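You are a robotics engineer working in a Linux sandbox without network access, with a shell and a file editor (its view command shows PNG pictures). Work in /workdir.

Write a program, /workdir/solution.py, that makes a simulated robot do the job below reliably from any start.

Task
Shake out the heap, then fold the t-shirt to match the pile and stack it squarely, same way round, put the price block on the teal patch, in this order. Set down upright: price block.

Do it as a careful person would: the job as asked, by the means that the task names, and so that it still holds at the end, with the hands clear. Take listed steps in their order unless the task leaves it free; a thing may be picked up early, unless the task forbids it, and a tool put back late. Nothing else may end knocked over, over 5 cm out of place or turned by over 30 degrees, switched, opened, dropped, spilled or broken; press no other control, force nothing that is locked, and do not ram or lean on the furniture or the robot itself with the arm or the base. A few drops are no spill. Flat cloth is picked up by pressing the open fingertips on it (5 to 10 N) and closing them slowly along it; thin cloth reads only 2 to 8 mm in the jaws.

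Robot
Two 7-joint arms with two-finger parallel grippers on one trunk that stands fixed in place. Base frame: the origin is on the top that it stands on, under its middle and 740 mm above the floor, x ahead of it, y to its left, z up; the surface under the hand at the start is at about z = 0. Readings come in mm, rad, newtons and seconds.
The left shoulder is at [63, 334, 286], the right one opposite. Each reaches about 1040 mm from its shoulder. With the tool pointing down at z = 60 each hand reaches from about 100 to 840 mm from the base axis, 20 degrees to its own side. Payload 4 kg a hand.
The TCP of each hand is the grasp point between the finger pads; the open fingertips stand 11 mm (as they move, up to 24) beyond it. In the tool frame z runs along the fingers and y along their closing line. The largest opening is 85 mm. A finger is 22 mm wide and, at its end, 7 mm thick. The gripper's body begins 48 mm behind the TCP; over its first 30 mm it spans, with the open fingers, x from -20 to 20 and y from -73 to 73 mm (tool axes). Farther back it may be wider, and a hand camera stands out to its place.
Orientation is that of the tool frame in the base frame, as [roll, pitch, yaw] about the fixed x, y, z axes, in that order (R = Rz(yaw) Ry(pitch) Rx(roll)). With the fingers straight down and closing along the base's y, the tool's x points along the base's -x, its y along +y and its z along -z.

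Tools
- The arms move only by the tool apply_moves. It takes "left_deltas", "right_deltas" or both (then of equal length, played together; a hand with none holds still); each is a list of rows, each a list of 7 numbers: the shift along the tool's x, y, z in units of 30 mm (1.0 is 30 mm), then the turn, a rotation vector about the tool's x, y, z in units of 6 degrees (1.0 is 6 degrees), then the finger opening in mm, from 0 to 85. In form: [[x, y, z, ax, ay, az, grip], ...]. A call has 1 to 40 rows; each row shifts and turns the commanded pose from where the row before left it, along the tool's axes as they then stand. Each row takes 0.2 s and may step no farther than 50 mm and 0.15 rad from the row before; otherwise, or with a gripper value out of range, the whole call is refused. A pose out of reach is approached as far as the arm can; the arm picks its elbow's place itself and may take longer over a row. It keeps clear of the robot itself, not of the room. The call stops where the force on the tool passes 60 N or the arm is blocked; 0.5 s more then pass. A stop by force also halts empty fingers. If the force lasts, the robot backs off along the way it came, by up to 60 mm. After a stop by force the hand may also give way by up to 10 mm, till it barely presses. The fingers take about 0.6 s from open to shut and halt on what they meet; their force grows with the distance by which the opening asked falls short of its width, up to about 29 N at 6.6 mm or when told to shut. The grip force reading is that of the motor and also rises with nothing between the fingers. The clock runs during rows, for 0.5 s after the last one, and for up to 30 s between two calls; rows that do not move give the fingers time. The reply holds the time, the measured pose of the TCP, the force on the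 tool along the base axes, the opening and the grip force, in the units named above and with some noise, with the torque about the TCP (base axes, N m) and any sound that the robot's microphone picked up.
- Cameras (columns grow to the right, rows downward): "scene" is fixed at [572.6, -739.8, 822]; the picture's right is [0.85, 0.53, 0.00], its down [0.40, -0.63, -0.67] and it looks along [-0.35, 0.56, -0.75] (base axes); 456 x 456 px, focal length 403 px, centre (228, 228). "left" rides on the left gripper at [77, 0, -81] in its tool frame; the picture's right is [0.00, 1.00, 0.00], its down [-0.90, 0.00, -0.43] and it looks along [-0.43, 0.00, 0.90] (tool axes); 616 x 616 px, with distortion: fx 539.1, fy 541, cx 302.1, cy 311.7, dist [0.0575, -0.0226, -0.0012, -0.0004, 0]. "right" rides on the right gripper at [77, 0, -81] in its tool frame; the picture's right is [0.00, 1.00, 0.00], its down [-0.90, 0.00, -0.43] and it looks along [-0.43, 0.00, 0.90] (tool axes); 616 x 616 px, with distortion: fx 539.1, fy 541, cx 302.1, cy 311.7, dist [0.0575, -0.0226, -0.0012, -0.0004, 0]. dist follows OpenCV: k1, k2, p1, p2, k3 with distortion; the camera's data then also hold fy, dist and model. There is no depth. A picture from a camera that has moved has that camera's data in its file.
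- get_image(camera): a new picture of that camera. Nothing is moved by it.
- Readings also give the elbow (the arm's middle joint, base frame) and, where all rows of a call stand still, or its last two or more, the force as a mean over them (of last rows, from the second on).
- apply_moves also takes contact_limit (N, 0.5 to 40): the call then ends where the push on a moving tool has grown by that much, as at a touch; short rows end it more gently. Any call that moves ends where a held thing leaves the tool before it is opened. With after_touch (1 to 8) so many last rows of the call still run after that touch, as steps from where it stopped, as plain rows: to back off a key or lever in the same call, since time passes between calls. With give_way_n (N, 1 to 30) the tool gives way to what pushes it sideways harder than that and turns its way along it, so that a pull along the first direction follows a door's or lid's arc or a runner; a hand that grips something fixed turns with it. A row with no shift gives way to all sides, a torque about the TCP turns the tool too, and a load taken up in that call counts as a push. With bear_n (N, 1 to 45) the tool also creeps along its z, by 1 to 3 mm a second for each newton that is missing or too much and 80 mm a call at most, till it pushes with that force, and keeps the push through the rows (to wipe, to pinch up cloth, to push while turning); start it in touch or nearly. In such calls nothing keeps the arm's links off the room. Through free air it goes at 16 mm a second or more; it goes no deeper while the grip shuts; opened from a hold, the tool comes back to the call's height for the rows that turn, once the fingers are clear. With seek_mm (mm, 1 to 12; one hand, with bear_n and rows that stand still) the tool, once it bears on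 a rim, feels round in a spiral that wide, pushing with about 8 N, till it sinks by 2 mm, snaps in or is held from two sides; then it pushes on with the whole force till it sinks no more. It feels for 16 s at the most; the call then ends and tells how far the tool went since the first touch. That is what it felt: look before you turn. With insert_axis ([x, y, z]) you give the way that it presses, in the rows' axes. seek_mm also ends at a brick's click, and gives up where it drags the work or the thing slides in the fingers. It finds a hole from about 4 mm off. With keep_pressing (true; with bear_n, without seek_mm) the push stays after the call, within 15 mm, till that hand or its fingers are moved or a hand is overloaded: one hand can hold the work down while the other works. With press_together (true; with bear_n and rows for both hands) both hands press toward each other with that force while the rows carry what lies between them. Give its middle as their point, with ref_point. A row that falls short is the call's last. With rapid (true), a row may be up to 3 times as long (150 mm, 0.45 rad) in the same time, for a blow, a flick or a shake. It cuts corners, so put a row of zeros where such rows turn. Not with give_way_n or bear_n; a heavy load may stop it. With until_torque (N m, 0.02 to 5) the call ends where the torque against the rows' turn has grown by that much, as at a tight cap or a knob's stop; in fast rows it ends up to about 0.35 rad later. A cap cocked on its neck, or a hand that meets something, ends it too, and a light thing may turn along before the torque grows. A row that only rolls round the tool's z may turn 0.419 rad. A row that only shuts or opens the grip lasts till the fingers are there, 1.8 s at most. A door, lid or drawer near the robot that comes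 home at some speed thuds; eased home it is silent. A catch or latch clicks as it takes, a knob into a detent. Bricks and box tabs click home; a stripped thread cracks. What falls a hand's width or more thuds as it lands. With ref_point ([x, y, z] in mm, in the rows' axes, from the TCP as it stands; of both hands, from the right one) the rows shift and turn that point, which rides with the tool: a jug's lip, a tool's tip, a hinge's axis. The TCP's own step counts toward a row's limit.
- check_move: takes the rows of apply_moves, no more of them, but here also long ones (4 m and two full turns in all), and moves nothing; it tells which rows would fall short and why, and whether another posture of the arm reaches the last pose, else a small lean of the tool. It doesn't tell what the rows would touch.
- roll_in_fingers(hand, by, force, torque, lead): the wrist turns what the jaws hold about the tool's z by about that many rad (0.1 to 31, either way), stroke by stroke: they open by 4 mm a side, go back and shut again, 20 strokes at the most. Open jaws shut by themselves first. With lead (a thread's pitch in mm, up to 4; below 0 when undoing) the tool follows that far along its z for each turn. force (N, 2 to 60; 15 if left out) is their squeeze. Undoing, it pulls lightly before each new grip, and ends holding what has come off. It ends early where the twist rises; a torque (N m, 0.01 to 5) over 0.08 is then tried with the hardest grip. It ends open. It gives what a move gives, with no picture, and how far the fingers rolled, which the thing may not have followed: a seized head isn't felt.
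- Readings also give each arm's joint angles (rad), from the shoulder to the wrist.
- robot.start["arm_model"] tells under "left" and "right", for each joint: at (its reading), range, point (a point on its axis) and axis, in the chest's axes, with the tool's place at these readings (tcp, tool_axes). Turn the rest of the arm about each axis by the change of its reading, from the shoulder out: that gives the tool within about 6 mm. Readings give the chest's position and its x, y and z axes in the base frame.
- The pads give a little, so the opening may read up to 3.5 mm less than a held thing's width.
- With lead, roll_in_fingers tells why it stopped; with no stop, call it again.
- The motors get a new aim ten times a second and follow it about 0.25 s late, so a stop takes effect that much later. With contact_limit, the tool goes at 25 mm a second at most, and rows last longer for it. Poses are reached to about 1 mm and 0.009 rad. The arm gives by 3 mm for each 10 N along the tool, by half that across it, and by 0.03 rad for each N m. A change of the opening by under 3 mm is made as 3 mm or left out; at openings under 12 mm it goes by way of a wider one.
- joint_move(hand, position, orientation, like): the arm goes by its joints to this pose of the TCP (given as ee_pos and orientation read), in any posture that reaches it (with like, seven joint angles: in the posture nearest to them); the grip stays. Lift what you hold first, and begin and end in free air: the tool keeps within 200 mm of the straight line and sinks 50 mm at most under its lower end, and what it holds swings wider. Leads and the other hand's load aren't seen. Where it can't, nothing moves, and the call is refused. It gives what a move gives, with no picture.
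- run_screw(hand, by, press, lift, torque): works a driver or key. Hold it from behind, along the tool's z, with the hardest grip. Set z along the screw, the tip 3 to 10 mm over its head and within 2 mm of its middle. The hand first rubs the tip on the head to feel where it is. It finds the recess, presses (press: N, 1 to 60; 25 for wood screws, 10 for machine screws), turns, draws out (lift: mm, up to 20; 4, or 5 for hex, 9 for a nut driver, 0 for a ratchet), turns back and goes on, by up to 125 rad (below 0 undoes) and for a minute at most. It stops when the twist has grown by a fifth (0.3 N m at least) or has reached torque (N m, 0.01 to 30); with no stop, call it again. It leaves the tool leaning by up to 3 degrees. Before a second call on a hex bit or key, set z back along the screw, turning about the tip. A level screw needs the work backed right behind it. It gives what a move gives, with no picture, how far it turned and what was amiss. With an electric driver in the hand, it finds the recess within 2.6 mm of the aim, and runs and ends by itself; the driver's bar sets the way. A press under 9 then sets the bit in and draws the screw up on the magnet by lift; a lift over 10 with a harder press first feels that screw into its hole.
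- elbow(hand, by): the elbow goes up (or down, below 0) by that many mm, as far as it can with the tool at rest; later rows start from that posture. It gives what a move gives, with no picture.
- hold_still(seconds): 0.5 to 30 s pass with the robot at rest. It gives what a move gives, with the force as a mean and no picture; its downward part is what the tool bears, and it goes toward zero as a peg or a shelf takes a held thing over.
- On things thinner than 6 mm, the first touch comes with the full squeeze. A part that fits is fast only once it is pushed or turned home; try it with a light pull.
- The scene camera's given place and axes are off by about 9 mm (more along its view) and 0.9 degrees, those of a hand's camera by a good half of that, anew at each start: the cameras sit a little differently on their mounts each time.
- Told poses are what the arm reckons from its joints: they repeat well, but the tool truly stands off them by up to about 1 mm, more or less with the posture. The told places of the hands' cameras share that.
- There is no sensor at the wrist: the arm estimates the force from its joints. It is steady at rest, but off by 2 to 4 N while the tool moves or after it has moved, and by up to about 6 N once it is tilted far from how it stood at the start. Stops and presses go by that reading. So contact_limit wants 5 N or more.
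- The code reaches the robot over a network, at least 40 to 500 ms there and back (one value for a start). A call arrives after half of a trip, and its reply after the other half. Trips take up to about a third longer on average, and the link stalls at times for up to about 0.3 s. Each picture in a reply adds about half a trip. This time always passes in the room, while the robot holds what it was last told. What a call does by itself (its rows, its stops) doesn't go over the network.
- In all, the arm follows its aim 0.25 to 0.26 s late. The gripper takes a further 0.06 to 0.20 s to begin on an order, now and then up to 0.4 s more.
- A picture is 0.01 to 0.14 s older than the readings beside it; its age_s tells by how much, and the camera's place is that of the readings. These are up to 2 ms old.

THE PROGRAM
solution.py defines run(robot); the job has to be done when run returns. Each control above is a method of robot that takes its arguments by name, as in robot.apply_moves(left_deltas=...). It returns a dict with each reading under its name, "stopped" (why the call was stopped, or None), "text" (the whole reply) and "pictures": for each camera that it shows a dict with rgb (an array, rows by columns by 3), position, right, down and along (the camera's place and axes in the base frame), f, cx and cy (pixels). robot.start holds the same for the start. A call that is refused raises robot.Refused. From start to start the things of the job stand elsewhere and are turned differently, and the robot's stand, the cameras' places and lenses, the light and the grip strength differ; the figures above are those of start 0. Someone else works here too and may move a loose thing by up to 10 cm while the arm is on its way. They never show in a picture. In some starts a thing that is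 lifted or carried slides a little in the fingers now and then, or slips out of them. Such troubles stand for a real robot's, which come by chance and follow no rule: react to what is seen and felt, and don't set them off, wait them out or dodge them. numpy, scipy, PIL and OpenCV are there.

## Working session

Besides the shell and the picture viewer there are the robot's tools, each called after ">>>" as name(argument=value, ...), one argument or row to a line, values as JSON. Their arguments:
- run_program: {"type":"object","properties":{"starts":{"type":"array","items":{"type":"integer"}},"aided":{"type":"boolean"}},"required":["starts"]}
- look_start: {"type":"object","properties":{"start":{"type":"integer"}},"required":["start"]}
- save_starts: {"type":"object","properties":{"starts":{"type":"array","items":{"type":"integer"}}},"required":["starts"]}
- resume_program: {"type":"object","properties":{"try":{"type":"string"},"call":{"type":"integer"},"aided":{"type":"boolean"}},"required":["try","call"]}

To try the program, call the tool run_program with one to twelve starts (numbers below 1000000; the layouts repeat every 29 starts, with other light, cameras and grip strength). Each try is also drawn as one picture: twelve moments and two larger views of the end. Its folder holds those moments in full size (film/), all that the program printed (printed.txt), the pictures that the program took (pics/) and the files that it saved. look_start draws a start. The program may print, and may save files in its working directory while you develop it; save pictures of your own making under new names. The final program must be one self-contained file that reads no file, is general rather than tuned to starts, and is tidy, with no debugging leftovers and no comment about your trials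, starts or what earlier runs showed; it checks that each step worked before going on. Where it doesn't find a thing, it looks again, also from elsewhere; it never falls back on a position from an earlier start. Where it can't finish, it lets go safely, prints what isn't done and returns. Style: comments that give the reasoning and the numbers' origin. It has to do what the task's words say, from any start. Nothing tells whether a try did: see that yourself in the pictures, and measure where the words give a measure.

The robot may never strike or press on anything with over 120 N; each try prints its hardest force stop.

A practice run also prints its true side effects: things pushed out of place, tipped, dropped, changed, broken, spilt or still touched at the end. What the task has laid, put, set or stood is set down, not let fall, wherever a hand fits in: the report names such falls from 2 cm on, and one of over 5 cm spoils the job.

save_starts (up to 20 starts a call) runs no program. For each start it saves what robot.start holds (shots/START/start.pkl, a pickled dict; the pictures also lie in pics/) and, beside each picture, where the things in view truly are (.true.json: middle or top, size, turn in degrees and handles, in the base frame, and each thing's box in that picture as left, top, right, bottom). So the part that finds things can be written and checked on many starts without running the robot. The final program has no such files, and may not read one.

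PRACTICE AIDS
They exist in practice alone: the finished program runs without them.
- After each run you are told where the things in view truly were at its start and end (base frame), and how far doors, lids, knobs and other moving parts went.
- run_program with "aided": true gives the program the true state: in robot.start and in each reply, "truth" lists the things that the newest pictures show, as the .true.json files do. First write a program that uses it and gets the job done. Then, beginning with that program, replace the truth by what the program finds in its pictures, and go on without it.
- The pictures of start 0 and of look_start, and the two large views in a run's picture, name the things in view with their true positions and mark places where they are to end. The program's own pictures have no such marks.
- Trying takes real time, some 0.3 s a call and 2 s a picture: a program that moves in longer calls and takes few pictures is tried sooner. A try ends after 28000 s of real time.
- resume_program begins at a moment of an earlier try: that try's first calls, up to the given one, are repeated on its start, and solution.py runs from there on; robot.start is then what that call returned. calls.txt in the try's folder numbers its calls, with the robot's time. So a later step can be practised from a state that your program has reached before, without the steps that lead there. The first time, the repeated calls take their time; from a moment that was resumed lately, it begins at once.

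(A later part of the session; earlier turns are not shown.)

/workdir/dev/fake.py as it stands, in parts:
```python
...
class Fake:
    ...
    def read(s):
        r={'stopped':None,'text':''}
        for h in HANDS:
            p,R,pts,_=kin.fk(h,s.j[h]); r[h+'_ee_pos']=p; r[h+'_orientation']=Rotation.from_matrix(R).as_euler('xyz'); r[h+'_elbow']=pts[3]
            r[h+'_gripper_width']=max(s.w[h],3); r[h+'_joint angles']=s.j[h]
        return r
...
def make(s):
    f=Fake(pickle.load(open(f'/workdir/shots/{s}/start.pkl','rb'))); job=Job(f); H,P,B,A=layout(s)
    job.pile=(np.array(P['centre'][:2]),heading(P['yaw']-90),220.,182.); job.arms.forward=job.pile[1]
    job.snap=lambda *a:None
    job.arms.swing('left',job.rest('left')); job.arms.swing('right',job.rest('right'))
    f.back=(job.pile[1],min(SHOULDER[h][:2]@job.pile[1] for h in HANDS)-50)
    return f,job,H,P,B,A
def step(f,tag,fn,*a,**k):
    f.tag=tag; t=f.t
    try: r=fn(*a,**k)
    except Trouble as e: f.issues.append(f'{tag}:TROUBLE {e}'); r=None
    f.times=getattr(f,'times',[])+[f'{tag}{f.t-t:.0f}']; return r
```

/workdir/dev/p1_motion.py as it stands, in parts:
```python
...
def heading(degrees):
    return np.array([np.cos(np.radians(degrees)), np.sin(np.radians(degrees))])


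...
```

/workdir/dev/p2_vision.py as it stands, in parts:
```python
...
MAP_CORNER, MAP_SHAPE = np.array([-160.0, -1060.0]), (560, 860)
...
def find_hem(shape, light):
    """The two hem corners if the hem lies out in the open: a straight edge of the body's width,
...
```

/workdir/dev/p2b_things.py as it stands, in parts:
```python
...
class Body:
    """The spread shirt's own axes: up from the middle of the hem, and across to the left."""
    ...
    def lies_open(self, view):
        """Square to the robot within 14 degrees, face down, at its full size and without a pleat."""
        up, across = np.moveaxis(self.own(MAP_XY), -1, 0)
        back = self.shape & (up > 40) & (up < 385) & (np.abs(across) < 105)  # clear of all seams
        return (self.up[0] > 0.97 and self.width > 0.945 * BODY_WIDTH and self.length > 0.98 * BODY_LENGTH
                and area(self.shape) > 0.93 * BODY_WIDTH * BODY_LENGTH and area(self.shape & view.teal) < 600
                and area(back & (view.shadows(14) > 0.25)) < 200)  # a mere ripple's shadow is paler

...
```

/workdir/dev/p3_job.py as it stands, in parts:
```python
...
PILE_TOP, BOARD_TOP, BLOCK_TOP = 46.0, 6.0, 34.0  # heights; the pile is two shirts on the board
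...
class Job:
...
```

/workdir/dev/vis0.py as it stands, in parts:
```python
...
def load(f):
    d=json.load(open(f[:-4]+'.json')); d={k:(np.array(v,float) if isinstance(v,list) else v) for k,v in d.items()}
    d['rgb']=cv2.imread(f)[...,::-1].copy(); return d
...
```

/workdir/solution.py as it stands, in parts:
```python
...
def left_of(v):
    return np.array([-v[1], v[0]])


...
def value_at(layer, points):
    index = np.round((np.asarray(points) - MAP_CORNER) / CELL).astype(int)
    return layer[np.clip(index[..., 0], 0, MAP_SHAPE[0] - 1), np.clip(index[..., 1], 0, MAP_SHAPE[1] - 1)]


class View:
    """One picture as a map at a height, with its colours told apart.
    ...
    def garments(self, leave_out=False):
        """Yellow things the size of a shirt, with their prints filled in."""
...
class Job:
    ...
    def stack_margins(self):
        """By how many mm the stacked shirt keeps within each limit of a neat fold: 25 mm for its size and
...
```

```bash
cd /workdir; sed -n 1060,1370p solution.py
```

```text
        """Shake the shirt between both hands and draw it over the table's edge toward the robot,
        which smooths it."""
        self.pinch({"left": left, "right": right}, 0.8 if hem else 0.25)
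        self.check_hold(HANDS)
        centre, half = (left[0] + right[0]) / 2, (left[0] - right[0]) / 2
        half *= 1 - (1 if hem else 6) / np.linalg.norm(half)  # pinches across a tip take up some cloth
        self.carry({"left": centre + half, "right": centre - half}, 100)

        def line(x):
            return hands_at(np.array([x, self.spot[1]]), np.array([1.0, 0]), np.linalg.norm(half))

        x = self.spot[0] + 26  # the hem ends about that far behind the pinches
        far = min(self.edge, x + 470)  # an edge farther off than a shirt's length is of no use
        self.carry(line(far - 100), 435)  # the whole length hangs free
        self.arms.play()
        self.shake(HANDS)
        if far == self.edge:
            way = (far + 60, 425), (far + 60, 110), (far - 60, 40), (x + 50, 25), (x, 5)
        else:
            way = (far - 10, 430), (far - 230, 150), (x + 60, 35), (x, 5)
        for ahead, z in way:
            self.carry(line(ahead), z)
        self.release(HANDS, np.array([-38.0, 0]) if hem else None)
        self.shirt_at = self.spot + [210, 0]
        return list(line(x).values())

    def rake_sleeve(self, body, side):
        """Rake a sleeve that has flopped onto the back outward, just above the flat cloth (4 mm thick)."""
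        arms, z = self.arms, 7.5
        start = np.array([*body.place(295, side * 105), z])
        pose = best_together({"right": arms.pinch_poses("right", start, body.up, 0.8)})["right"]
        self.travel({"left": self.rest("left"), "right": shifted(pose, z=CLEAR - TIP)}, PINCH_OPENING)
        arms.to({"right": shifted(pose, z=40)}).to({"right": pose}, step=20)
        for across, z in ((205, z), (250, z + 8), (260, 100)):
            self.carry({"right": body.place(295, side * across)}, z, 25)
        arms.play()

    # ----- folding

    def turn_over(self, grips, targets, landing, wipe=0.0, strictness=0.8):
        """Carry the gripped edge over to its targets and let go at the landing height. A fold rolls on at the
        lightest pull but never back, so the path stays under the 45 degree slope that ends at the target."""
        inward = unit(sum(targets[hand] - grips[hand][0] for hand in grips))
        held = self.pinch_edge(grips, 10 * inward, strictness)
        # A grip that had to be taken farther in ends that much sooner.
        ways = {hand: targets[hand] + grips[hand][0] - 2 * held[hand][0] for hand in grips}
        far = min(np.linalg.norm(way) for way in ways.values())
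        top = max(0.8 * far - 20, 5) / 1.7  # where a rise of 0.9 meets a fall of 0.8, with 20 mm to spare
        for done, z in ((top, landing + 10 + 0.9 * top), (far - 12, landing + 2), (far, landing)):
            self.carry({hand: held[hand][0] + done / far * ways[hand] for hand in grips}, z, 32)
        self.release(grips, wipe * inward if wipe else None)

    def fold_sleeve(self, body, side):
        """Mirror the sleeve's tip in the line of the fold; the whole side follows it."""
        outward = side * left_of(body.up)
        end = furthest(body.shape, outward + 0.15 * body.up, lambda p: body.own(p)[:, 0] > 230)
        point = middle(body.shape & (np.linalg.norm(MAP_XY - (end - 18 * outward), axis=-1) < 26))
        point += outward * ((end - point) @ outward - 12)
        up, across = body.own(point)
        # The turn takes up 14 mm of cloth. The left side goes first and that much tighter, as the inner
        # flap loosens when the packet hangs; the right sleeve lands higher, on top of it.
        slack, landing = (0, 12) if side == 1 else (14, 24)
        # Drawn 20 mm toward the collar, a sleeve also pulls the side seam in at the waist.
        target = body.place(up + 20, side * (self.pile[3] + slack) - across)
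        self.turn_over({"right": (point, outward)}, {"right": target}, landing, wipe=20)

    def fold_corner(self, body, shape, side):
        """The hem's corner lags behind the sleeve: it either flips back outward or curls into a roll.
        Tells whether it had to be brought in."""
        outward = side * left_of(body.up)
        tip = furthest(shape, outward - 0.2 * body.up, lambda p: body.own(p)[:, 0] < 130)
        up, across = body.own(tip) * [1, side]
        if across < self.pile[3] / 2 + 5:
            return False
        if up > 22 and across > 112:  # flipped: the corner itself goes to its mirror image
            self.turn_over({"right": (tip - 13 * outward, outward)}, {"right": body.place(16, side * 26)}, 14, wipe=12)
        else:  # rolled: an edge comes in by about half the way that its grip goes
            edge = side * self.edges(body, shape, 15, 35)[side < 0]
            point = body.place(25, side * (edge - 11))
            self.turn_over({"right": (point, outward)}, {"right": point - max(1.6 * (edge - 70), 35) * outward}, 14)
        return True

    def fold_sides(self, body):
        """Fold both sides onto the back, to the pile's width."""
        for side in (1, -1):
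            self.fold_sleeve(body, side)
        shape, _ = self.find_shirt()
        for _ in range(2):
            if any([self.fold_corner(body, shape, side) for side in (1, -1)]):
                shape, _ = self.find_shirt()
        for low in (20, 110, 200, 330):  # hem, waist, chest and shoulders
            left, right = self.edges(body, shape, low, low + 40)
            if max(left, -right) > self.pile[3] / 2 + 18:
                raise Trouble("the sides are not folded in")
        return shape

    @staticmethod
    def edges(body, shape, low, high):
        """How far across the left and the right edge lie, between two heights of the body."""
        up, across = body.own(outline(shape)).T
        across = across[(up > low) & (up < high)]
        if len(across) < 8 or np.ptp(across) < 90:
            raise Trouble("the folded shirt has lost its shape")
        centre = (across.max() + across.min()) / 2
        return np.percentile(across[across > centre + 40], 75), np.percentile(across[across < centre - 40], 25)

    def near_grips(self, body, shape, half, inset):
        """Two grips at the end toward the robot, this far from its middle and from its edge."""
        up, across = body.own(outline(shape)).T
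        centre, grips = np.mean(self.edges(body, shape, up.min() + 30, up.min() + 60)), {}
        for hand, lane in zip(HANDS, (centre + half, centre - half)):
            edge = up[np.abs(across - lane) < 8]
            if not len(edge):
                raise Trouble("the folded shirt has lost its shape")
            grips[hand] = body.place(edge.min() + inset, lane), body.up
        return grips

    def fold_across(self, body, shape):
        """Bring the hem up to the shoulders, held where the side flaps lie on it."""
        half, centre = 52, np.mean(self.edges(body, shape, 300, 370))
        targets = hands_at(body.place(BODY_LENGTH - 8, centre), body.up, half)
        self.turn_over(self.near_grips(body, shape, half, 12), targets, 18, strictness=0.5)
        shape, _ = self.find_shirt()
        length, width = np.ptp(body.own(outline(shape)), axis=0)
        if length > self.pile[2] + 35 or width > self.pile[3] + 45:  # more than hanging will straighten
            raise Trouble("the shirt is not folded in half")
        return shape

    # ----- stacking

    def look_at_pile(self, height):
        for distance, yaw in ((490, 130), (570, 130), (540, 200)):
            view = self.look("left", self.pile[0], distance, height, yaw)
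            for shape in view.garments():
                if value_at(shape, self.pile[0]) and view.whole(shape):
                    return shape, view
        raise Trouble("the pile is not to be seen")

    def measure_pile(self):
        """It may have been moved since it was first seen."""
        shape, view = self.look_at_pile(PILE_RIM)
        self.pile = find_pile(view) or self.pile
        self.pile_print = find_print(view, shape) or self.pile_print

    def stack(self, body, shape):
        """Take the packet by its closed fold, which keeps it shut, and turn it over onto the pile."""
        for opening in (60, 70, 80):
            # One finger lands on the table 12 mm before the fold. All eight layers read 6 mm or more;
            # with less, a side flap is not caught and would fall open.
            grips = self.near_grips(body, shape, 48, opening / 2 - 12)
            self.pinch(grips, 0.8, 14, opening)
            if min(self.arms.width(hand) for hand in HANDS) > (5.8 if opening < 80 else 3):
                return self.lay_on_pile(grips, body.up)
            self.release(HANDS)
            shape, _ = self.find_shirt()
        raise Trouble("the fingers get no hold of the packet")

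    def lay_on_pile(self, grips, forward):
        """Lift the packet till it hangs, set its collar on the pile's near end and lay the rest down
        along a 45 degree slope, which neither drags nor bunches it."""
        start = (grips["left"][0] + grips["right"][0]) / 2
        half = np.linalg.norm(grips["left"][0] - start)
        centre, along, hanging, _ = self.pile  # the packet hangs as long as the pile is
        high = PILE_TOP + hanging + 45
        # The fold stands out 20 mm beyond the fingertips, and the inner flap loosens 5 mm to the left.
        last = centre + (hanging / 2 - 20) * along - 5 * left_of(along)
        self.been_on_pile = True
        for ahead, z in ((0.4 * hanging, self.held_at("left")[2] + 0.65 * hanging), (0.7 * hanging, high)):
            self.carry(hands_at(start + ahead * forward, forward, half), z, 32)
        self.carry(hands_at(last - (hanging + 10) * along, along, half), high)
        self.arms.fingers(HANDS, 0, 0, 0, 0, 0).play()  # a second for the swinging to die down
        self.check_hold(HANDS)
        # The fingers come to point back along the cloth, so that they leave the fold flat as they draw off it.
        for back, z, lean in ((hanging + 10, hanging + 12, 0), (110, 115, 21), (20, 32, 42), (0, 18, 42)):
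            self.carry(hands_at(last - back * along, along, half), PILE_TOP + z, 25, -lean * along)
            if back == 110:
                self.arms.play()  # the last bit starts from where the hands truly are
        self.release(HANDS, 35 * along, 24, -42 * along)

    def stack_margins(self):
        """By how many mm the stacked shirt keeps within each limit of a neat fold: 25 mm for its size and
        edges and 15 mm for what sticks out, as the task has it, and 25 mm for the collar and for creases."""
        shape, view = self.look_at_pile(PILE_TOP + 14)  # the height at which the packet is widest
        centre, along, length, width = self.pile
        length, width = length + 9, width + 7  # the pile is that much larger below its rounded top
        axes = np.array([along, left_of(along)]).T
        ahead, across = ((outline(shape) - centre) @ axes).T
        edges = [side * across[(side * across > 50) & (np.abs(ahead) < length / 2 - 25)] for side in (1, -1)]
        edges.append(ahead[(ahead > 50) & (np.abs(across) < width / 2 - 15)])
        printed = find_print(view, shape)
        if printed is None or min(len(edge) for edge in edges) == 0:
            raise Trouble("the shirt does not lie face up on the pile")
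        # The outline can't tell this shirt's collar from the one below, but the print can: the collar lies
        # 130 mm from it. The soft shirt wears it 21 mm nearer the collar and 8 mm more to the left than the pile.
        model = self.pile_print or printed
        shift = (printed[0] - model[0]) @ axes - [-21, 8]
        aside = shift[1] - 130 * np.sin(np.radians(printed[1] - model[1])) - (across.max() + across.min()) / 2
        # Rim, collar and print have dark lines of their own; a crease's shadow is 6 mm wide.
        plain = (distance_to(~shape) > 22) & ((MAP_XY - centre) @ along > -25) & ~grown(shape & ~view.yellow, 6)
        return {"size": 25 - max(abs(np.ptp(ahead) - length), abs(np.ptp(across) - width)),
                "edges": 25 - max(np.abs(ahead).max() - length / 2, np.abs(across).max() - width / 2),
                "sticking out": 15 - max(edge.max() - np.median(edge) for edge in edges),
                "collar": 25 - max(abs(aside), abs(shift[0])),
                "creases": 25 - area(plain & (view.shadows(14) > 0.2)) / 6}

    def fold_and_stack(self):
        """Tells whether the stack is neat. One that isn't is taken off and folded again, if enough
        rounds are left to get it back. The first two have to spare 3 mm, the camera's error."""
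        for attempts_left in range(5, -1, -1):
            try:
                body = self.shake_out()
                shape = self.fold_across(body, self.fold_sides(body))
                self.measure_pile()
                self.stack(body, shape)
                margins = self.stack_margins()
            except Trouble as trouble:
                print(f"Starting over: {trouble}.")
                self.let_go()
                continue
            print("Stacked, with mm to spare:", ", ".join(f"{name} {mm:.0f}" for name, mm in margins.items()))
            least = min(margins.values())
            if least > (3 if attempts_left > 3 else 0) or not attempts_left or self.rounds_left < 18:
                return least > 0
        raise Hopeless("the last attempt did not end on the pile")

    # ----- the price block

    def set_block(self):
        with contextlib.suppress(Trouble):  # the stack may now hide part of the patch, seen whole before
            self.patch = self.seek(find_patch, "teal patch", BOARD_TOP, self.patch[0], 420)
        near = self.patch[0] + 150 * left_of(self.pile[1])  # this view takes in the board's far end and its left
        for _ in range(6):
            near, along, _ = self.seek(find_block, "price block", BLOCK_TOP, near, 480)
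            try:
                block = find_block(self.look("left", near, 270, BLOCK_TOP, self.yaw_along(along)))
                if block is None:
                    continue
                # The patch is 12 mm wider than the block on each side. On its side the block shows 34 mm.
                if np.linalg.norm(block[0] - self.patch[0]) < 7 and abs(block[1] @ self.patch[1]) > 0.98:
                    if block[2] > 32:
                        raise Hopeless("the price block has tipped over")
                    return
                self.move_block(block, self.patch)
                near = self.patch[0]
            except Trouble as trouble:
                print(f"Looking for the block again: {trouble}.")
                self.arms.forget()
                self.arms.fingers(["left"], 72, 72, 72).play()
        raise Hopeless("the price block would not stay on the patch")

    @staticmethod
    def yaw_along(direction):
        """The yaw that closes the fingers along a direction, with the camera away from the pile."""
        return (bearing(direction) - 10) % 180 + 100

    def move_block(self, block, patch):
        """Take the block by its ends and carry it 10 mm over the board, where a slip does no harm."""
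        arms, yaw = self.arms, self.yaw_along(block[1])
        turn = (bearing(patch[1]) - bearing(block[1]) + 90) % 180 - 90
        height = BLOCK_TOP - 3  # the fingertips then end 10 mm above the table

        def at(place, z, yaw, tilt):
            return np.array([*place, z, yaw, *(tilt * heading(yaw))])

        # The tool keeps one tilt throughout, so that the block stays upright.
        def cost(tilt):
            ends = at(block[0], height, yaw, tilt), at(patch[0], height, yaw + turn, tilt)
            return 5 * sum(arms.strain("left", end[:3], end[3], end[4:]) for end in ends) + abs(tilt)

        tilt = min(range(-30, 31, 2), key=cost)
        arms.to({"left": at(block[0], BLOCK_TOP + 30, yaw, tilt)}, 72).play()
        arms.to({"left": at(block[0], height, yaw, tilt)}, step=5).play(guarded=True, contact_limit=8)
        if arms.pose["left"][2] > height + 5:
            raise Trouble("the fingers met something")
        arms.fingers(["left"], 56, 48, 40, 40).play()  # 10 mm under its length gives the full squeeze
        if not 44 < arms.width("left") < 54:
            raise Trouble("the block is not in the fingers")
        # Round the pile: first out to the patch's distance, then sideways.
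        corner = block[0] + self.pile[1] * max(0, (patch[0] - block[0]) @ self.pile[1])
        for place, turned in ((block[0], 0), (corner, 0), (patch[0], turn)):
            arms.to({"left": at(place, height + BOARD_TOP + 10, yaw + turned, tilt)}, step=25)
        arms.play()
        arms.to({"left": at(patch[0], height - 1, yaw + turn, tilt)}, step=1.5).play(guarded=True, contact_limit=6)
        arms.fingers(["left"], 50, 60, 72, 72).to({"left": shifted(arms.end["left"], z=70)}, step=25).play()

    def withdraw(self):
        self.let_go()
        self.try_to(self.travel, {hand: self.rest(hand) for hand in HANDS})


def run(robot):
    job = Job(robot)
    undone = {"shirt": "the shirt is not folded and stacked", "block": "the price block is not set on the teal patch"}
    try:
        try:
            job.survey()
        except Trouble:  # once more, from the postures that the arms have now
            job.survey()
        if job.fold_and_stack():
            del undone["shirt"]
        else:
            undone["shirt"] = "the shirt lies on the pile, but not neatly"
        job.set_block()
        del undone["block"]
    except (Trouble, Hopeless) as reason:
        print(f"Giving up: {reason}.")
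    finally:
        job.withdraw()
    print(f"Not done: {'; '.join(undone.values())}." if undone else "The job is done.")
```

```bash
cd /workdir; cat dev/build.sh; cat dev/off.py; cat dev/tops.py; grep -n "in a curve well ahead" -A3 dev/p*.py; tail -5 dev/p2b_things.py; head -3 dev/p3_job.py
```

```text
#!/bin/sh
cd /workdir/dev; cat p0_head.py p1_motion.py p2_vision.py p2b_things.py p3_job.py p4_fold.py p5_run.py "$@" > ../solution.py
import sys,glob,json; sys.path.insert(0,'/workdir/dev')
exec(''.join(open('/workdir/dev/'+f).read() for f in ['p0_head.py','p1_motion.py','p2_vision.py','p2b_things.py','p3_job.py','p4_fold.py','p5_run.py']))
from vis0 import load
def crop(view,centre,half,marks=(),shape=None,scale=2):
    im=np.clip(view.rgb,0,255).astype(np.uint8)[...,::-1]
    i,j=((np.array(centre)-MAP_CORNER)/CELL).astype(int); h=int(half/CELL)
    im=np.pad(im,((h,h),(h,h),(0,0)))[i:i+2*h,j:j+2*h]; im=cv2.resize(im,None,fx=scale,fy=scale,interpolation=cv2.INTER_CUBIC)
    px=lambda p:tuple(int(v) for v in (((np.array(p[:2])-MAP_CORNER)/CELL-[i-h,j-h]+.5)*scale)[::-1])
    if shape is not None:
        for p in outline(shape): cv2.circle(im,px(p),0,(255,0,0))
    for p,c in marks: cv2.circle(im,px(p),4,c,-1)
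    return im[::-1,::-1].copy()
def sheet(ims,cols,out='/workdir/tmp/m.png'):
    H=max(i.shape[0] for i in ims); W=max(i.shape[1] for i in ims)
    M=np.zeros((H*((len(ims)+cols-1)//cols),W*cols,3),np.uint8)
    for k,i in enumerate(ims): M[H*(k//cols):H*(k//cols)+i.shape[0],W*(k%cols):W*(k%cols)+i.shape[1]]=i
    cv2.imwrite(out,M)
def label(im,t): cv2.putText(im,str(t),(4,14),0,0.5,(0,0,255),1,cv2.LINE_AA); return im
exec(open('/workdir/dev/off.py').read())
import pickle,re
I=lambda v:[int(round(float(x))) for x in v]
ims=[]
for d in sorted(glob.glob(f'runs/{sys.argv[1]}_start*'),key=lambda d:int(d[14:])):
    s=int(d[14:]); pic,grey,pile,pp,truth=pickle.load(open(d+'/top1.pkl','rb'))
    v=View(pic,grey,60.); c,al,L,W=pile
    sh=[x for x in truth if 'neck' in x][0]
    T=json.load(open(f'/workdir/shots/{s}/pics/000_scene.true.json'))['things']
    P=max([x for x in T if 'folded' in x['name']],key=lambda x:x['centre'][2])
    tc=np.array(P['centre'][:2]); ta=heading(P['yaw']-90); ta*=np.sign(ta@al); ax=np.array([ta,left_of(ta)]).T
    q=(np.array(sh['corners'])[:,:2]-tc)@ax
    shape=[g for g in v.garments() if value_at(g,c)][0]; a,b=((outline(shape)-tc)@ax).T; fp=find_print(v,shape)
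    print(s,'perr',I((c-tc)@ax),round(bearing(al)-bearing(ta)),'cen',I((np.array(sh['centre'][:2])-tc)@ax),'corn',[I(x) for x in q],'neck',I((np.array(sh['neck'][:2])-tc)@ax),'vis',I([a.min(),a.max(),b.min(),b.max()]),'print',I((fp[0]-pp[0])@ax),round(fp[1]-pp[1]))
    im=crop(v,tc,160,scale=2.4); px=lambda p:tuple(int(im.shape[0]/2-q) for q in ((np.array(p[:2])-tc)/CELL*2.4)[::-1])
    cv2.polylines(im,[np.array([px(p) for p in box(tc,ta,229,189)])],True,(255,0,0),1); cv2.circle(im,px(sh['neck']),3,(0,0,255),-1); ims.append(label(im,s))
sheet(ims,4)
dev/p3_job.py:374:        # Up first, so as not to drag the pile along, then in a curve well ahead of the right shoulder.
dev/p3_job.py-375-        for place, z in ((centre - 40 * left_of(along), PILE_TOP + 200), (centre + 70 * along - 140 * left_of(along), 490),
dev/p3_job.py-376-                         (self.spot + [340, 100], 520), (self.spot + [340, -100], 520)):
dev/p3_job.py-377-            self.carry({"right": place}, z)
        shows its cuff's shadows. One that is tucked under is plain, and comes free as it is folded."""
        up, across = np.moveaxis(self.own(MAP_XY), -1, 0)
        reach = (side * across[self.shape]).max()
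        end = self.shape & (up > 240) & (side * across > reach - 52) & (distance_to(~self.shape) > 17)
        return reach < 190 or (reach < 222 and end.any() and np.percentile(view.shadows(8)[end], 75) > 0.045)
# ---------------------------------------------------------------------------
# The job
# ---------------------------------------------------------------------------
```

```bash
cd /workdir; python3 - <<'E'
p='dev/p3_job.py'; s=open(p).read()
old='''        for place, z in ((centre - 40 * left_of(along), PILE_TOP + 200), (centre + 70 * along - 140 * left_of(along), 490),
                         (self.spot + [340, 100], 520), (self.spot + [340, -100], 520)):
'''
new='''        for place, z in ((centre - 40 * left_of(along), PILE_TOP + 200),
                         (centre + 70 * along - 140 * left_of(along), 490),
                         (self.spot + [340, 100], 520), (self.spot + [340, -100], 520)):
'''
assert old in s; open(p,'w').write(s.replace(old,new))
p='dev/p2b_things.py'; s=open(p).read().rstrip('\n')+'\n\n\n'; open(p,'w').write(s)
E
sh dev/build.sh; awk 'length>120{print FNR}' solution.py; python3 -m pyflakes solution.py 2>&1 | head; grep -n -B3 -A1 "^# ---------" solution.py | head -60
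cat > dev/t5.py <<'E'
exec(open('/workdir/dev/off.py').read())
import pickle
for d in sorted(glob.glob(f'runs/{sys.argv[1]}_start*'),key=lambda d:int(d[14:])):
    s=int(d[14:]); pic,grey,pile,pp,truth=pickle.load(open(d+'/top1.pkl','rb'))
    j=Job.__new__(Job); j.pile=pile; j.pile_print=pp
    def lap(h):
        v=View(pic,grey,h)
        return [g for g in v.garments() if value_at(g,pile[0])][0],v
    j.look_at_pile=lap
    print(s,{k:round(float(v),1) for k,v in j.stack_margins().items()})
E
python3 dev/t5.py 018; python3 dev/t5.py 017 2>&1 | tail -15
```

```text
python3.13: No module named pyflakes
20-BODY_WIDTH, BODY_LENGTH = 320.0, 415.0  # the flat shirt, from seam to seam and from hem to shoulders
21-
22-
23:# ---------------------------------------------------------------------------
24-# Moving the hands
--
26-# A pose is [x, y, z, yaw, lean_x, lean_y]. At yaw 0 the fingers close along y
27-# and the hand's camera is on the robot's side. The lean is the horizontal
28-# direction toward which the fingers point, times their angle from straight down.
29:# ---------------------------------------------------------------------------
30-
--
326-                self._order("elbow", hand=hand, by=float(sunk))
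327-
328-
329:# ---------------------------------------------------------------------------
330-# Seeing
331-#
332-# Pictures are redrawn as maps of a level plane: rows run along x, columns along y.
333:# ---------------------------------------------------------------------------
334-
--
663-        return reach < 190 or (reach < 222 and end.any() and np.percentile(view.shadows(8)[end], 75) > 0.045)
664-
665-
666:# ---------------------------------------------------------------------------
667-# The job
668:# ---------------------------------------------------------------------------
669-
4 {'size': 17.2, 'edges': 18.7, 'sticking out': 6.7, 'collar': 5.6, 'creases': 25.0}
6 {'size': 18.1, 'edges': 12.7, 'sticking out': 4.0, 'collar': 16.9, 'creases': 25.0}
9 {'size': 8.0, 'edges': 14.5, 'sticking out': 6.0, 'collar': 18.5, 'creases': 25.0}
13 {'size': 14.2, 'edges': 16.7, 'sticking out': 3.9, 'collar': 2.0, 'creases': 25.0}
15 {'size': 12.0, 'edges': 10.5, 'sticking out': 5.0, 'collar': 15.9, 'creases': 25.0}
18 {'size': 9.5, 'edges': 6.9, 'sticking out': 8.2, 'collar': 21.4, 'creases': 25.0}
19 {'size': 15.8, 'edges': 3.3, 'sticking out': 8.7, 'collar': -14.5, 'creases': 25.0}
20 {'size': 16.0, 'edges': 17.5, 'sticking out': 7.0, 'collar': 20.1, 'creases': 25.0}
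21 {'size': 15.6, 'edges': 14.0, 'sticking out': 0.3, 'collar': 15.8, 'creases': 9.7}
23 {'size': 13.8, 'edges': 19.2, 'sticking out': 5.7, 'collar': 1.4, 'creases': 25.0}
25 {'size': 19.2, 'edges': 13.9, 'sticking out': 8.1, 'collar': 12.5, 'creases': 25.0}
28 {'size': 18.2, 'edges': 20.5, 'sticking out': 7.9, 'collar': 6.7, 'creases': 25.0}
0 {'size': -15.7, 'edges': -5.3, 'sticking out': 5.6, 'collar': 6.4, 'creases': 25.0}
1 {'size': -2.0, 'edges': 7.5, 'sticking out': 7.0, 'collar': 5.5, 'creases': 25.0}
2 {'size': -2.0, 'edges': 8.5, 'sticking out': -1.0, 'collar': 1.5, 'creases': 25.0}
3 {'size': 0.6, 'edges': 4.4, 'sticking out': 6.7, 'collar': 12.3, 'creases': 25.0}
4 {'size': -15.7, 'edges': -3.5, 'sticking out': -1.8, 'collar': 9.8, 'creases': 24.3}
Traceback (most recent call last):
  File "/workdir/dev/t5.py", line 4, in <module>
    s=int(d[14:]); pic,grey,pile,pp,truth=pickle.load(open(d+'/top1.pkl','rb'))
                                                      ~~~~^^^^^^^^^^^^^^^^^^^^
FileNotFoundError: [Errno 2] No such file or directory: 'runs/017_start5/top1.pkl'
```

```bash
cd /workdir; cat dev/t3.py; ls dev; ls runs/018_start4; ls runs/018_start4/pics | tail -20; cat dev/vis0.py | head -30
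```

```text
exec(open('/workdir/dev/fake.py').read())
import time,os
def I(v): return [int(round(float(x))) for x in v]
for s in [int(a) for a in sys.argv[1:]]:
    f,job,H,P,B,A=make(s); t0=time.time()
    f.times=[]
    job.edge=B['centre'][0]+56; job.edge=524 if job.edge<540 else 570 if job.edge<585 else 624
    job.spot=np.array([max(136,job.edge-405),P['centre'][1]-388])
    if s==10: job.spot,job.edge=np.array([248.,-204]),724
    S=job.spot; X,Y=np.array([1.,0]),np.array([0,1.]); job.shirt_at=S+[210,0]
    if os.environ.get('ALL'):
        step(f,'look',job.look,'right',H['centre'][:2],660); step(f,'look',job.look,'right',H['centre'][:2],480)
        step(f,'cone',job.hang_from,(np.array(H['own_corners'][2][:2]),job.pile[1]))
        step(f,'look',job.look,'right',job.shirt_at,660)
        step(f,'pair',job.spread,(S+[190,215],X),(S+[200,-220],X))
        step(f,'look',job.look,'right',job.shirt_at,660)
        step(f,'pair2',job.spread,(S+[12,235],X),(S+[300,-110],Y))
        step(f,'look',job.look,'right',job.shirt_at,660)
        step(f,'hem',job.spread,(S+[290,148],heading(-45)),(S+[290,-148],heading(45)),hem=True)
    step(f,'look',job.look,'right',job.shirt_at,660)
    pts=[(0,160),(280,160),(260,205),(330,245),(395,95),(415,55),(400,0)]; pts+= [(u,-v) for u,v in pts[-2::-1]]
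    shape=polygon(S+np.array(pts)); body=Body(shape,S+[0,160],S-[0,160])
    strip=polygon(S+np.array([(0,80),(395,88),(435,55),(420,0),(435,-55),(395,-88),(0,-80)]))
    flare=strip|polygon(S+np.array([(0,90),(45,143),(110,85),(110,-85),(45,-143),(0,-90)]))
    pk=strip&(MAP_XY[...,0]>S[0]+205); cur=[flare,strip,pk]
    def fs(*a): job.look('right',job.shirt_at,660); return cur.pop(0) if len(cur)>1 else cur[0],None
    job.find_shirt=fs
    step(f,'sides',job.fold_sides,body); cur=[pk]
    step(f,f'across',job.fold_across,body,strip)
    step(f,'lookpile',job.look,'left',job.pile[0],440,46); cam=job.arms.pose['left'][:3]+tool_axes(job.arms.pose['left'][3],job.arms.pose['left'][4:])@CAMERA_PLACE
    job.arms.width=lambda h:7
    rel=job.release
    def release(h,*a,**k):
        if len(a)>1: f.leans=[I(job.arms.end[x][3:]) for x in h]
        rel(h,*a,**k)
    job.release=release; f.leans=None
    step(f,f'stack',job.stack,body,pk)
    step(f,'look',job.look,'left',job.pile[0],440,60); step(f,'off',job.take_off_pile)
    print(s,f'gap {f.mingap:.0f}@{f.gaptag} back {f.minback:.0f}@{f.backtag} leans {f.leans} cpu {time.time()-t0:.0f}',[i for i in dict.fromkeys(f.issues) if 'elbow' not in i])
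build.sh
e1.py
e10.py
e11.py
e12.py
e13.py
e2.py
e3.py
e4.py
e5.py
e6.py
e7.py
e8.py
e9.py
fake.py
ids.py
kin.py
lib0.py
lib1.py
mont.py
off.py
old
p0_head.py
p1_motion.py
p2_vision.py
p2b_things.py
p3_job.py
p4_fold.py
p5_run.py
sheet.py
t3.py
t5.py
tail_dev.py
tail_log.py
tops.py
vis0.py
zoom.py
calls.txt
film
film.png
log.txt
pics
printed.txt
s117_top1.png
solution.py
state.pkl
top1.pkl
top1.png
v01.pkl
v01.png
v02.pkl
v02.png
v03.pkl
v03.png
v04.pkl
v04.png
v05.pkl
v05.png
v06.pkl
v06.png
v07.pkl
v07.png
v08.pkl
v08.png
v09.pkl
v09.png
127_right.json
127_right.png
135_right.json
135_right.png
137_left.json
137_left.png
148_left.json
148_left.png
149_scene.json
149_scene.png
151_left.json
151_left.png
153_left.json
153_left.png
155_left.json
155_left.png
164_left.json
164_left.png
166_left.json
166_left.png
import numpy as np, cv2
def project(pic,P):
    P=np.asarray(P,float)-pic['position']
    z=P@pic['along']; zz=np.maximum(z,1e-3); x=P@pic['right']/zz; y=P@pic['down']/zz
    if 'dist' in pic:
        k1,k2,p1,p2,_=pic['dist']; r2=np.minimum(x*x+y*y,1.2); d=1+k1*r2+k2*r2*r2
        x,y=x*d+2*p1*x*y+p2*(r2+2*x*x),y*d+p1*(r2+2*y*y)+2*p2*x*y
    return np.stack([pic['cx']+pic['f']*x,pic['cy']+pic.get('fy',pic['f'])*y],-1)
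def ortho(pic,x0,x1,y0,y1,s,z=0):
    X,Y=np.meshgrid(np.arange(x0,x1,s),np.arange(y0,y1,s),indexing='ij')
    uv=project(pic,np.stack([X,Y,np.full_like(X,z,dtype=float)],-1)).astype(np.float32)
    return cv2.remap(pic['rgb'],uv[...,0],uv[...,1],cv2.INTER_LINEAR)
import json,glob
def load(f):
    d=json.load(open(f[:-4]+'.json')); d={k:(np.array(v,float) if isinstance(v,list) else v) for k,v in d.items()}
    d['rgb']=cv2.imread(f)[...,::-1].copy(); return d
def grid(im,x0,y0,s,step=50):
    im=im.copy()
    for y in range(int(np.ceil(y0/step)*step),int(y0+im.shape[1]*s),step):
        im[::6,int((y-y0)/s)]=(0,0,255); cv2.putText(im,str(y),(int((y-y0)/s)+1,10),0,0.33,(0,0,255))
    for x in range(int(np.ceil(x0/step)*step),int(x0+im.shape[0]*s),step):
        im[int((x-x0)/s),::6]=(0,0,255); cv2.putText(im,str(x),(0,int((x-x0)/s)-1),0,0.33,(0,0,255))
    return im
```

```bash
cd /workdir; cat dev/fake.py | head -80; cat dev/e13.py; python3 - <<'E'
import pickle
v=pickle.load(open('/workdir/runs/018_start4/v03.pkl','rb')); print(type(v), len(v), [type(x) for x in v])
E
```

```text
exec(open('/workdir/dev/off.py').read())
import kin,pickle
class Fake:
    class Refused(Exception): pass
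    def __init__(s,st,verbose=False):
        s.j={h:np.array(st[h+'_joint angles']) for h in HANDS}; s.w={h:85. for h in HANDS}; s.t=0; s.n=0; s.issues=[]; s.mingap=999; s.v=verbose
        s.start=s.read(); s.tag=''; s.back=None; s.minback=999
    def read(s):
        r={'stopped':None,'text':''}
        for h in HANDS:
            p,R,pts,_=kin.fk(h,s.j[h]); r[h+'_ee_pos']=p; r[h+'_orientation']=Rotation.from_matrix(R).as_euler('xyz'); r[h+'_elbow']=pts[3]
            r[h+'_gripper_width']=max(s.w[h],3); r[h+'_joint angles']=s.j[h]
        return r
    def gap(s):
        A=[]
        for h in HANDS:
            p,R,pts,_=kin.fk(h,s.j[h]); L=np.vstack([np.linspace(SHOULDER[h]*[1,1,0],SHOULDER[h],6),np.linspace(SHOULDER[h],pts[3],8),np.linspace(pts[3],p-310*R[:,2],7)])
            A.append((np.vstack([L,p+HAND_BALLS[:,:3]@R.T]),np.r_[np.full(len(L),50.),HAND_BALLS[:,3]]))
            if s.back is not None:
                P,r=A[-1]; b=((P[7:,:2]@s.back[0])-r[7:]).min()-s.back[1]
                if b<s.minback: s.minback=b; s.backtag=s.tag
            P,r=A[-1]; post=(np.hypot(P[:,0],P[:,1])-r).min()-25
            if post<10: s.issues.append(f'{s.tag}:post{h[0]}{post:.0f}')
        (a,ra),(b,rb)=A; return (np.linalg.norm(a[:,None]-b,axis=-1)-ra[:,None]-rb).min()
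    def apply_moves(s,**kw):
        s.n+=1; H=[h for h in HANDS if h+'_deltas' in kw]; cur={h:kin.fk(h,s.j[h])[:2] for h in H}
        N=len(kw[H[0]+'_deltas']); assert 1<=N<=40; s.t+=.8
        for i in range(N):
            dt=.2; bad=False
            for h in H:
                d=np.array(kw[h+'_deltas'][i]); p,R=cur[h]; p=p+R@d[:3]*30; R=R@Rotation.from_rotvec(np.radians(d[3:6]*6)).as_matrix(); cur[h]=p,R
                j,e=kin.ik(h,s.j[h],p,R); dt=max(dt,np.abs(j-s.j[h]).max()/1.0); s.j[h]=j; s.w[h]=d[6]
                if e>4: s.issues.append(f'{s.tag}:short {h} {np.round(p)} {np.round(np.degrees(j))}'); bad=True
            s.t+=dt; g=s.gap()
            if g<s.mingap: s.mingap,s.gaptag=g,s.tag
            if bad: break
        if 'bear_n' in kw: s.t+=1.5
        return s.read()
    def joint_move(s,hand,position,orientation,like):
        s.j[hand],e=kin.ik(hand,like,np.array(position),Rotation.from_euler('xyz',orientation).as_matrix(),its=100); s.t+=5
        if s.tag: s.issues.append(s.tag+':swing')
        return s.read()
    def elbow(s,hand,by):
        p,R,pts,_=kin.fk(hand,s.j[hand]); j=s.j[hand].copy(); s.t+=1.5; s.issues.append(s.tag+':elbow'+hand[0])
        for _ in range(30):
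            c=j.copy(); c[2]-=np.clip(c[2],-.1,.1); c,e=kin.ik(hand,c,p,R)
            if e>1: break
            j=c
        s.j[hand]=j; return s.read()
def layout(s):
    T=json.load(open(f'/workdir/shots/{s}/pics/000_scene.true.json'))['things']
    P=max([t for t in T if 'folded' in t['name']],key=lambda t:t['centre'][2]); B=[t for t in T if 'block' in t['name']][0]; A=[t for t in T if 'teal' in t['name']][0]
    return T[0],P,B,A
def make(s):
    f=Fake(pickle.load(open(f'/workdir/shots/{s}/start.pkl','rb'))); job=Job(f); H,P,B,A=layout(s)
    job.pile=(np.array(P['centre'][:2]),heading(P['yaw']-90),220.,182.); job.arms.forward=job.pile[1]
    job.snap=lambda *a:None
    job.arms.swing('left',job.rest('left')); job.arms.swing('right',job.rest('right'))
    f.back=(job.pile[1],min(SHOULDER[h][:2]@job.pile[1] for h in HANDS)-50)
    return f,job,H,P,B,A
def step(f,tag,fn,*a,**k):
    f.tag=tag; t=f.t
    try: r=fn(*a,**k)
    except Trouble as e: f.issues.append(f'{tag}:TROUBLE {e}'); r=None
    f.times=getattr(f,'times',[])+[f'{tag}{f.t-t:.0f}']; return r
_Job=Job
class DevJob2(DevJob):
    limit=3700; n=0
    def shake(s,hands): _Job.shake(s,hands)
    def let_go(s):
        import sys
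        e=sys.exc_info()[1]
        if e: print(' trouble',s.robot.n,f'v{s.k}',e); log('   == TROUBLE',e,_tb.format_exc(limit=-4))
        super().let_go()
    def survey(s):
        super().survey(); _pk.dump(s.state(),open('state.pkl','wb'))
        log('   == pile',I(s.pile[0]),round(bearing(s.pile[1]),1),I(s.pile[2:]),'spot',I(s.spot),'edge',s.edge)
    def shake_out(s):
        b=super().shake_out(); print('open',f'v{s.k}',int(_time.time()-_T0),I([b.width,b.length])); return b
    def fold_across(s,body,shape,leeway):
        log(' strip',f'v{s.k}',[I(s.edges(body,shape,u,u+40)) for u in (20,110,200,330)])
        return super().fold_across(body,shape,leeway)
    def look_at_pile(s,height):
        s.seen=super().look_at_pile(height); return s.seen
    def stack_faults(s):
        f=super().stack_faults(); shape,v=s.seen
        cv2.imwrite('top1.png',crop(v,s.pile[0],170,scale=2.5)); _pk.dump((v.picture,v.grey,s.pile,s.pile_print,s.robot.truth),open('top1.pkl','wb'))
        print(' top',I(f.values()),'z',[t['top_z'] for t in s.robot.truth if 'neck' in t]); s.scene('top1')
        return {'dev':-100}
Job=DevJob2; _run=run
def run(robot):
    try: _run(Proxy(robot))
    except (Exception,Late) as e: print('ended',repr(e)); log(_tb.format_exc())
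<class 'tuple'> 3 [<class 'dict'>, <class 'numpy.ndarray'>, <class 'numpy.ndarray'>]
```

```bash
cd /workdir; grep -n "v%02d\|v{s.k\|_pk.dump" dev/tail_dev.py; cat > dev/t6.py <<'E'
exec(open('/workdir/dev/fake.py').read())
import re
old={}
src=''.join(open('/workdir/dev/old/'+f).read() for f in sorted(__import__('os').listdir('/workdir/dev/old')) if f.endswith('_018') or f.endswith('_018.py'))
print(sorted(__import__('os').listdir('/workdir/dev/old')))
n=0
for f in sorted(glob.glob('runs/018_start*/v0*.pkl'))[::2]:
    pic,grey,shape=pickle.load(open(f,'rb'))
    v=View(pic,grey)
    if shape.dtype!=bool: shape=np.unpackbits(shape)[:MAP_SHAPE[0]*MAP_SHAPE[1]].reshape(MAP_SHAPE)>0
    h=find_hem(shape,v.light)
    if h is not None:
        b=Body(shape,*h); print(f[9:],np.round(b.up,2),round(b.width),round(b.length),b.lies_open(v))
# block
for s in (0,4,10):
    f,job,H,P,B,A=make(s); job.spot=np.array([200,-300.])
    job.patch=(np.array(A['centre'][:2]),heading(A['yaw']))
    blk=[(np.array(B['centre'][:2]),heading(B['yaw']),26.)]
    job.snap=lambda *a:None
    find_block=lambda v:blk[0]
    find_patch=lambda v:job.patch
    job.arms.width=lambda h:48 if job.arms.grip[h]==40 else 0
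    mb=job.move_block
    def move(b,p):
        mb(b,p); blk[0]=(p[0],p[1],26.)
    job.move_block=move
    step(f,'block',job.set_block); step(f,'wd',job.withdraw); print(s,f.issues,f.times)
E
python3 dev/t6.py
```

```text
19:        _pk.dump((view.picture,view.grey,np.packbits(shape)),open(f'v{s.k:02d}.pkl','wb'))
20:        log(f'   == v{s.k:02d} area {area(shape):.0f} at {I(s.shirt_at)} whole {view.whole(shape)}'); s.marks=[]
37:        _pk.dump((v.picture,v.grey),open(tag+'.pkl','wb'))
38:        v=s.look('right',s.pile[0],480,60.); _pk.dump((v.picture,v.grey),open(tag+'r.pkl','wb'))
['p0_head.py', 'p0_head_018.py', 'p1_motion.py', 'p1_motion_016.py', 'p1_motion_017.py', 'p1_motion_018.py', 'p2_vision.py', 'p2_vision_017.py', 'p2_vision_018.py', 'p2b_015.py', 'p2b_things.py', 'p2b_things_016.py', 'p2b_things_017.py', 'p2b_things_018.py', 'p3_015.py', 'p3_job.py', 'p3_job_016.py', 'p3_job_017.py', 'p3_job_018.py', 'p4_015.py', 'p4_fold.py', 'p4_fold_016.py', 'p4_fold_017.py', 'p4_fold_018.py', 'p5_run.py', 'p5_run_017.py', 'p5_run_018.py']
start13/v05.pkl [0.23 0.97] 323 431 False
start15/v06.pkl [1.   0.01] 319 438 True
start18/v05.pkl [-1.   -0.06] 319 312 False
start18/v07.pkl [1.   0.03] 319 423 True
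start19/v04.pkl [-1.   -0.03] 320 306 False
start19/v06.pkl [1.   0.04] 318 434 True
start20/v05.pkl [1.   0.01] 317 438 True
start21/v06.pkl [ 1.   -0.02] 316 418 True
start23/v05.pkl [-0.99 -0.13] 317 317 False
start25/v04.pkl [-1.   -0.07] 321 312 False
start25/v06.pkl [ 1. -0.] 322 422 True
start28/v05.pkl [1.   0.02] 317 439 True
start4/v04.pkl [-1.   -0.05] 322 308 False
start6/v05.pkl [-1.   -0.07] 321 316 False
start6/v07.pkl [ 1.   -0.01] 314 438 True
start9/v06.pkl [1.   0.03] 316 427 TrueTraceback (most recent call last):
  File "/workdir/dev/t6.py", line 17, in <module>
    job.patch=(np.array(A['centre'][:2]),heading(A['yaw']))
                        ~^^^^^^^^^^
KeyError: 'centre'
```

```bash
cd /workdir; python3 - <<'E'
s=open('dev/t6.py').read()
s=s.replace("[::2]:","[:0]:").replace("job.patch=(np.array(A['centre'][:2]),heading(A['yaw']))","print(A,B); job.patch=(np.array((A.get('centre') or A.get('top'))[:2]),heading(A['yaw']))")
open('dev/t6.py','w').write(s)
E
python3 dev/t6.py | cut -c1-600
```

```text
['p0_head.py', 'p0_head_018.py', 'p1_motion.py', 'p1_motion_016.py', 'p1_motion_017.py', 'p1_motion_018.py', 'p2_vision.py', 'p2_vision_017.py', 'p2_vision_018.py', 'p2b_015.py', 'p2b_things.py', 'p2b_things_016.py', 'p2b_things_017.py', 'p2b_things_018.py', 'p3_015.py', 'p3_job.py', 'p3_job_016.py', 'p3_job_017.py', 'p3_job_018.py', 'p4_015.py', 'p4_fold.py', 'p4_fold_016.py', 'p4_fold_017.py', 'p4_fold_018.py', 'p5_run.py', 'p5_run_017.py', 'p5_run_018.py']
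{'name': 'teal patch', 'top': [497.0, 63.0, 6.0], 'size': [80.0, 50.0], 'yaw': 91.0} {'name': 'price block', 'centre': [568.0, 192.0, 17.0], 'size': [50.0, 26.0, 34.0], 'yaw': 85.0, 'tilt': 0, 'foot_top_z': [0.0, 34.0], 'box': [388, 201, 407, 223]}
0 [] ['block24', 'wd2']
{'name': 'teal patch', 'top': [489.0, -40.0, 6.0], 'size': [80.0, 50.0], 'yaw': 84.0} {'name': 'price block', 'centre': [568.0, 110.0, 17.0], 'size': [50.0, 26.0, 34.0], 'yaw': 90.0, 'tilt': 0, 'foot_top_z': [0.0, 34.0], 'box': [247, 387, 277, 420]}
4 [] ['block24', 'wd2']
{'name': 'teal patch', 'top': [323.0, 235.0, 6.0], 'size': [80.0, 50.0], 'yaw': 140.0} {'name': 'price block', 'centre': [254.0, 406.0, 17.0], 'size': [50.0, 26.0, 34.0], 'yaw': 134.0, 'tilt': 0, 'foot_top_z': [0.0, 34.0], 'box': [363, 229, 382, 247]}
10 [] ['block34', 'wd4']
```

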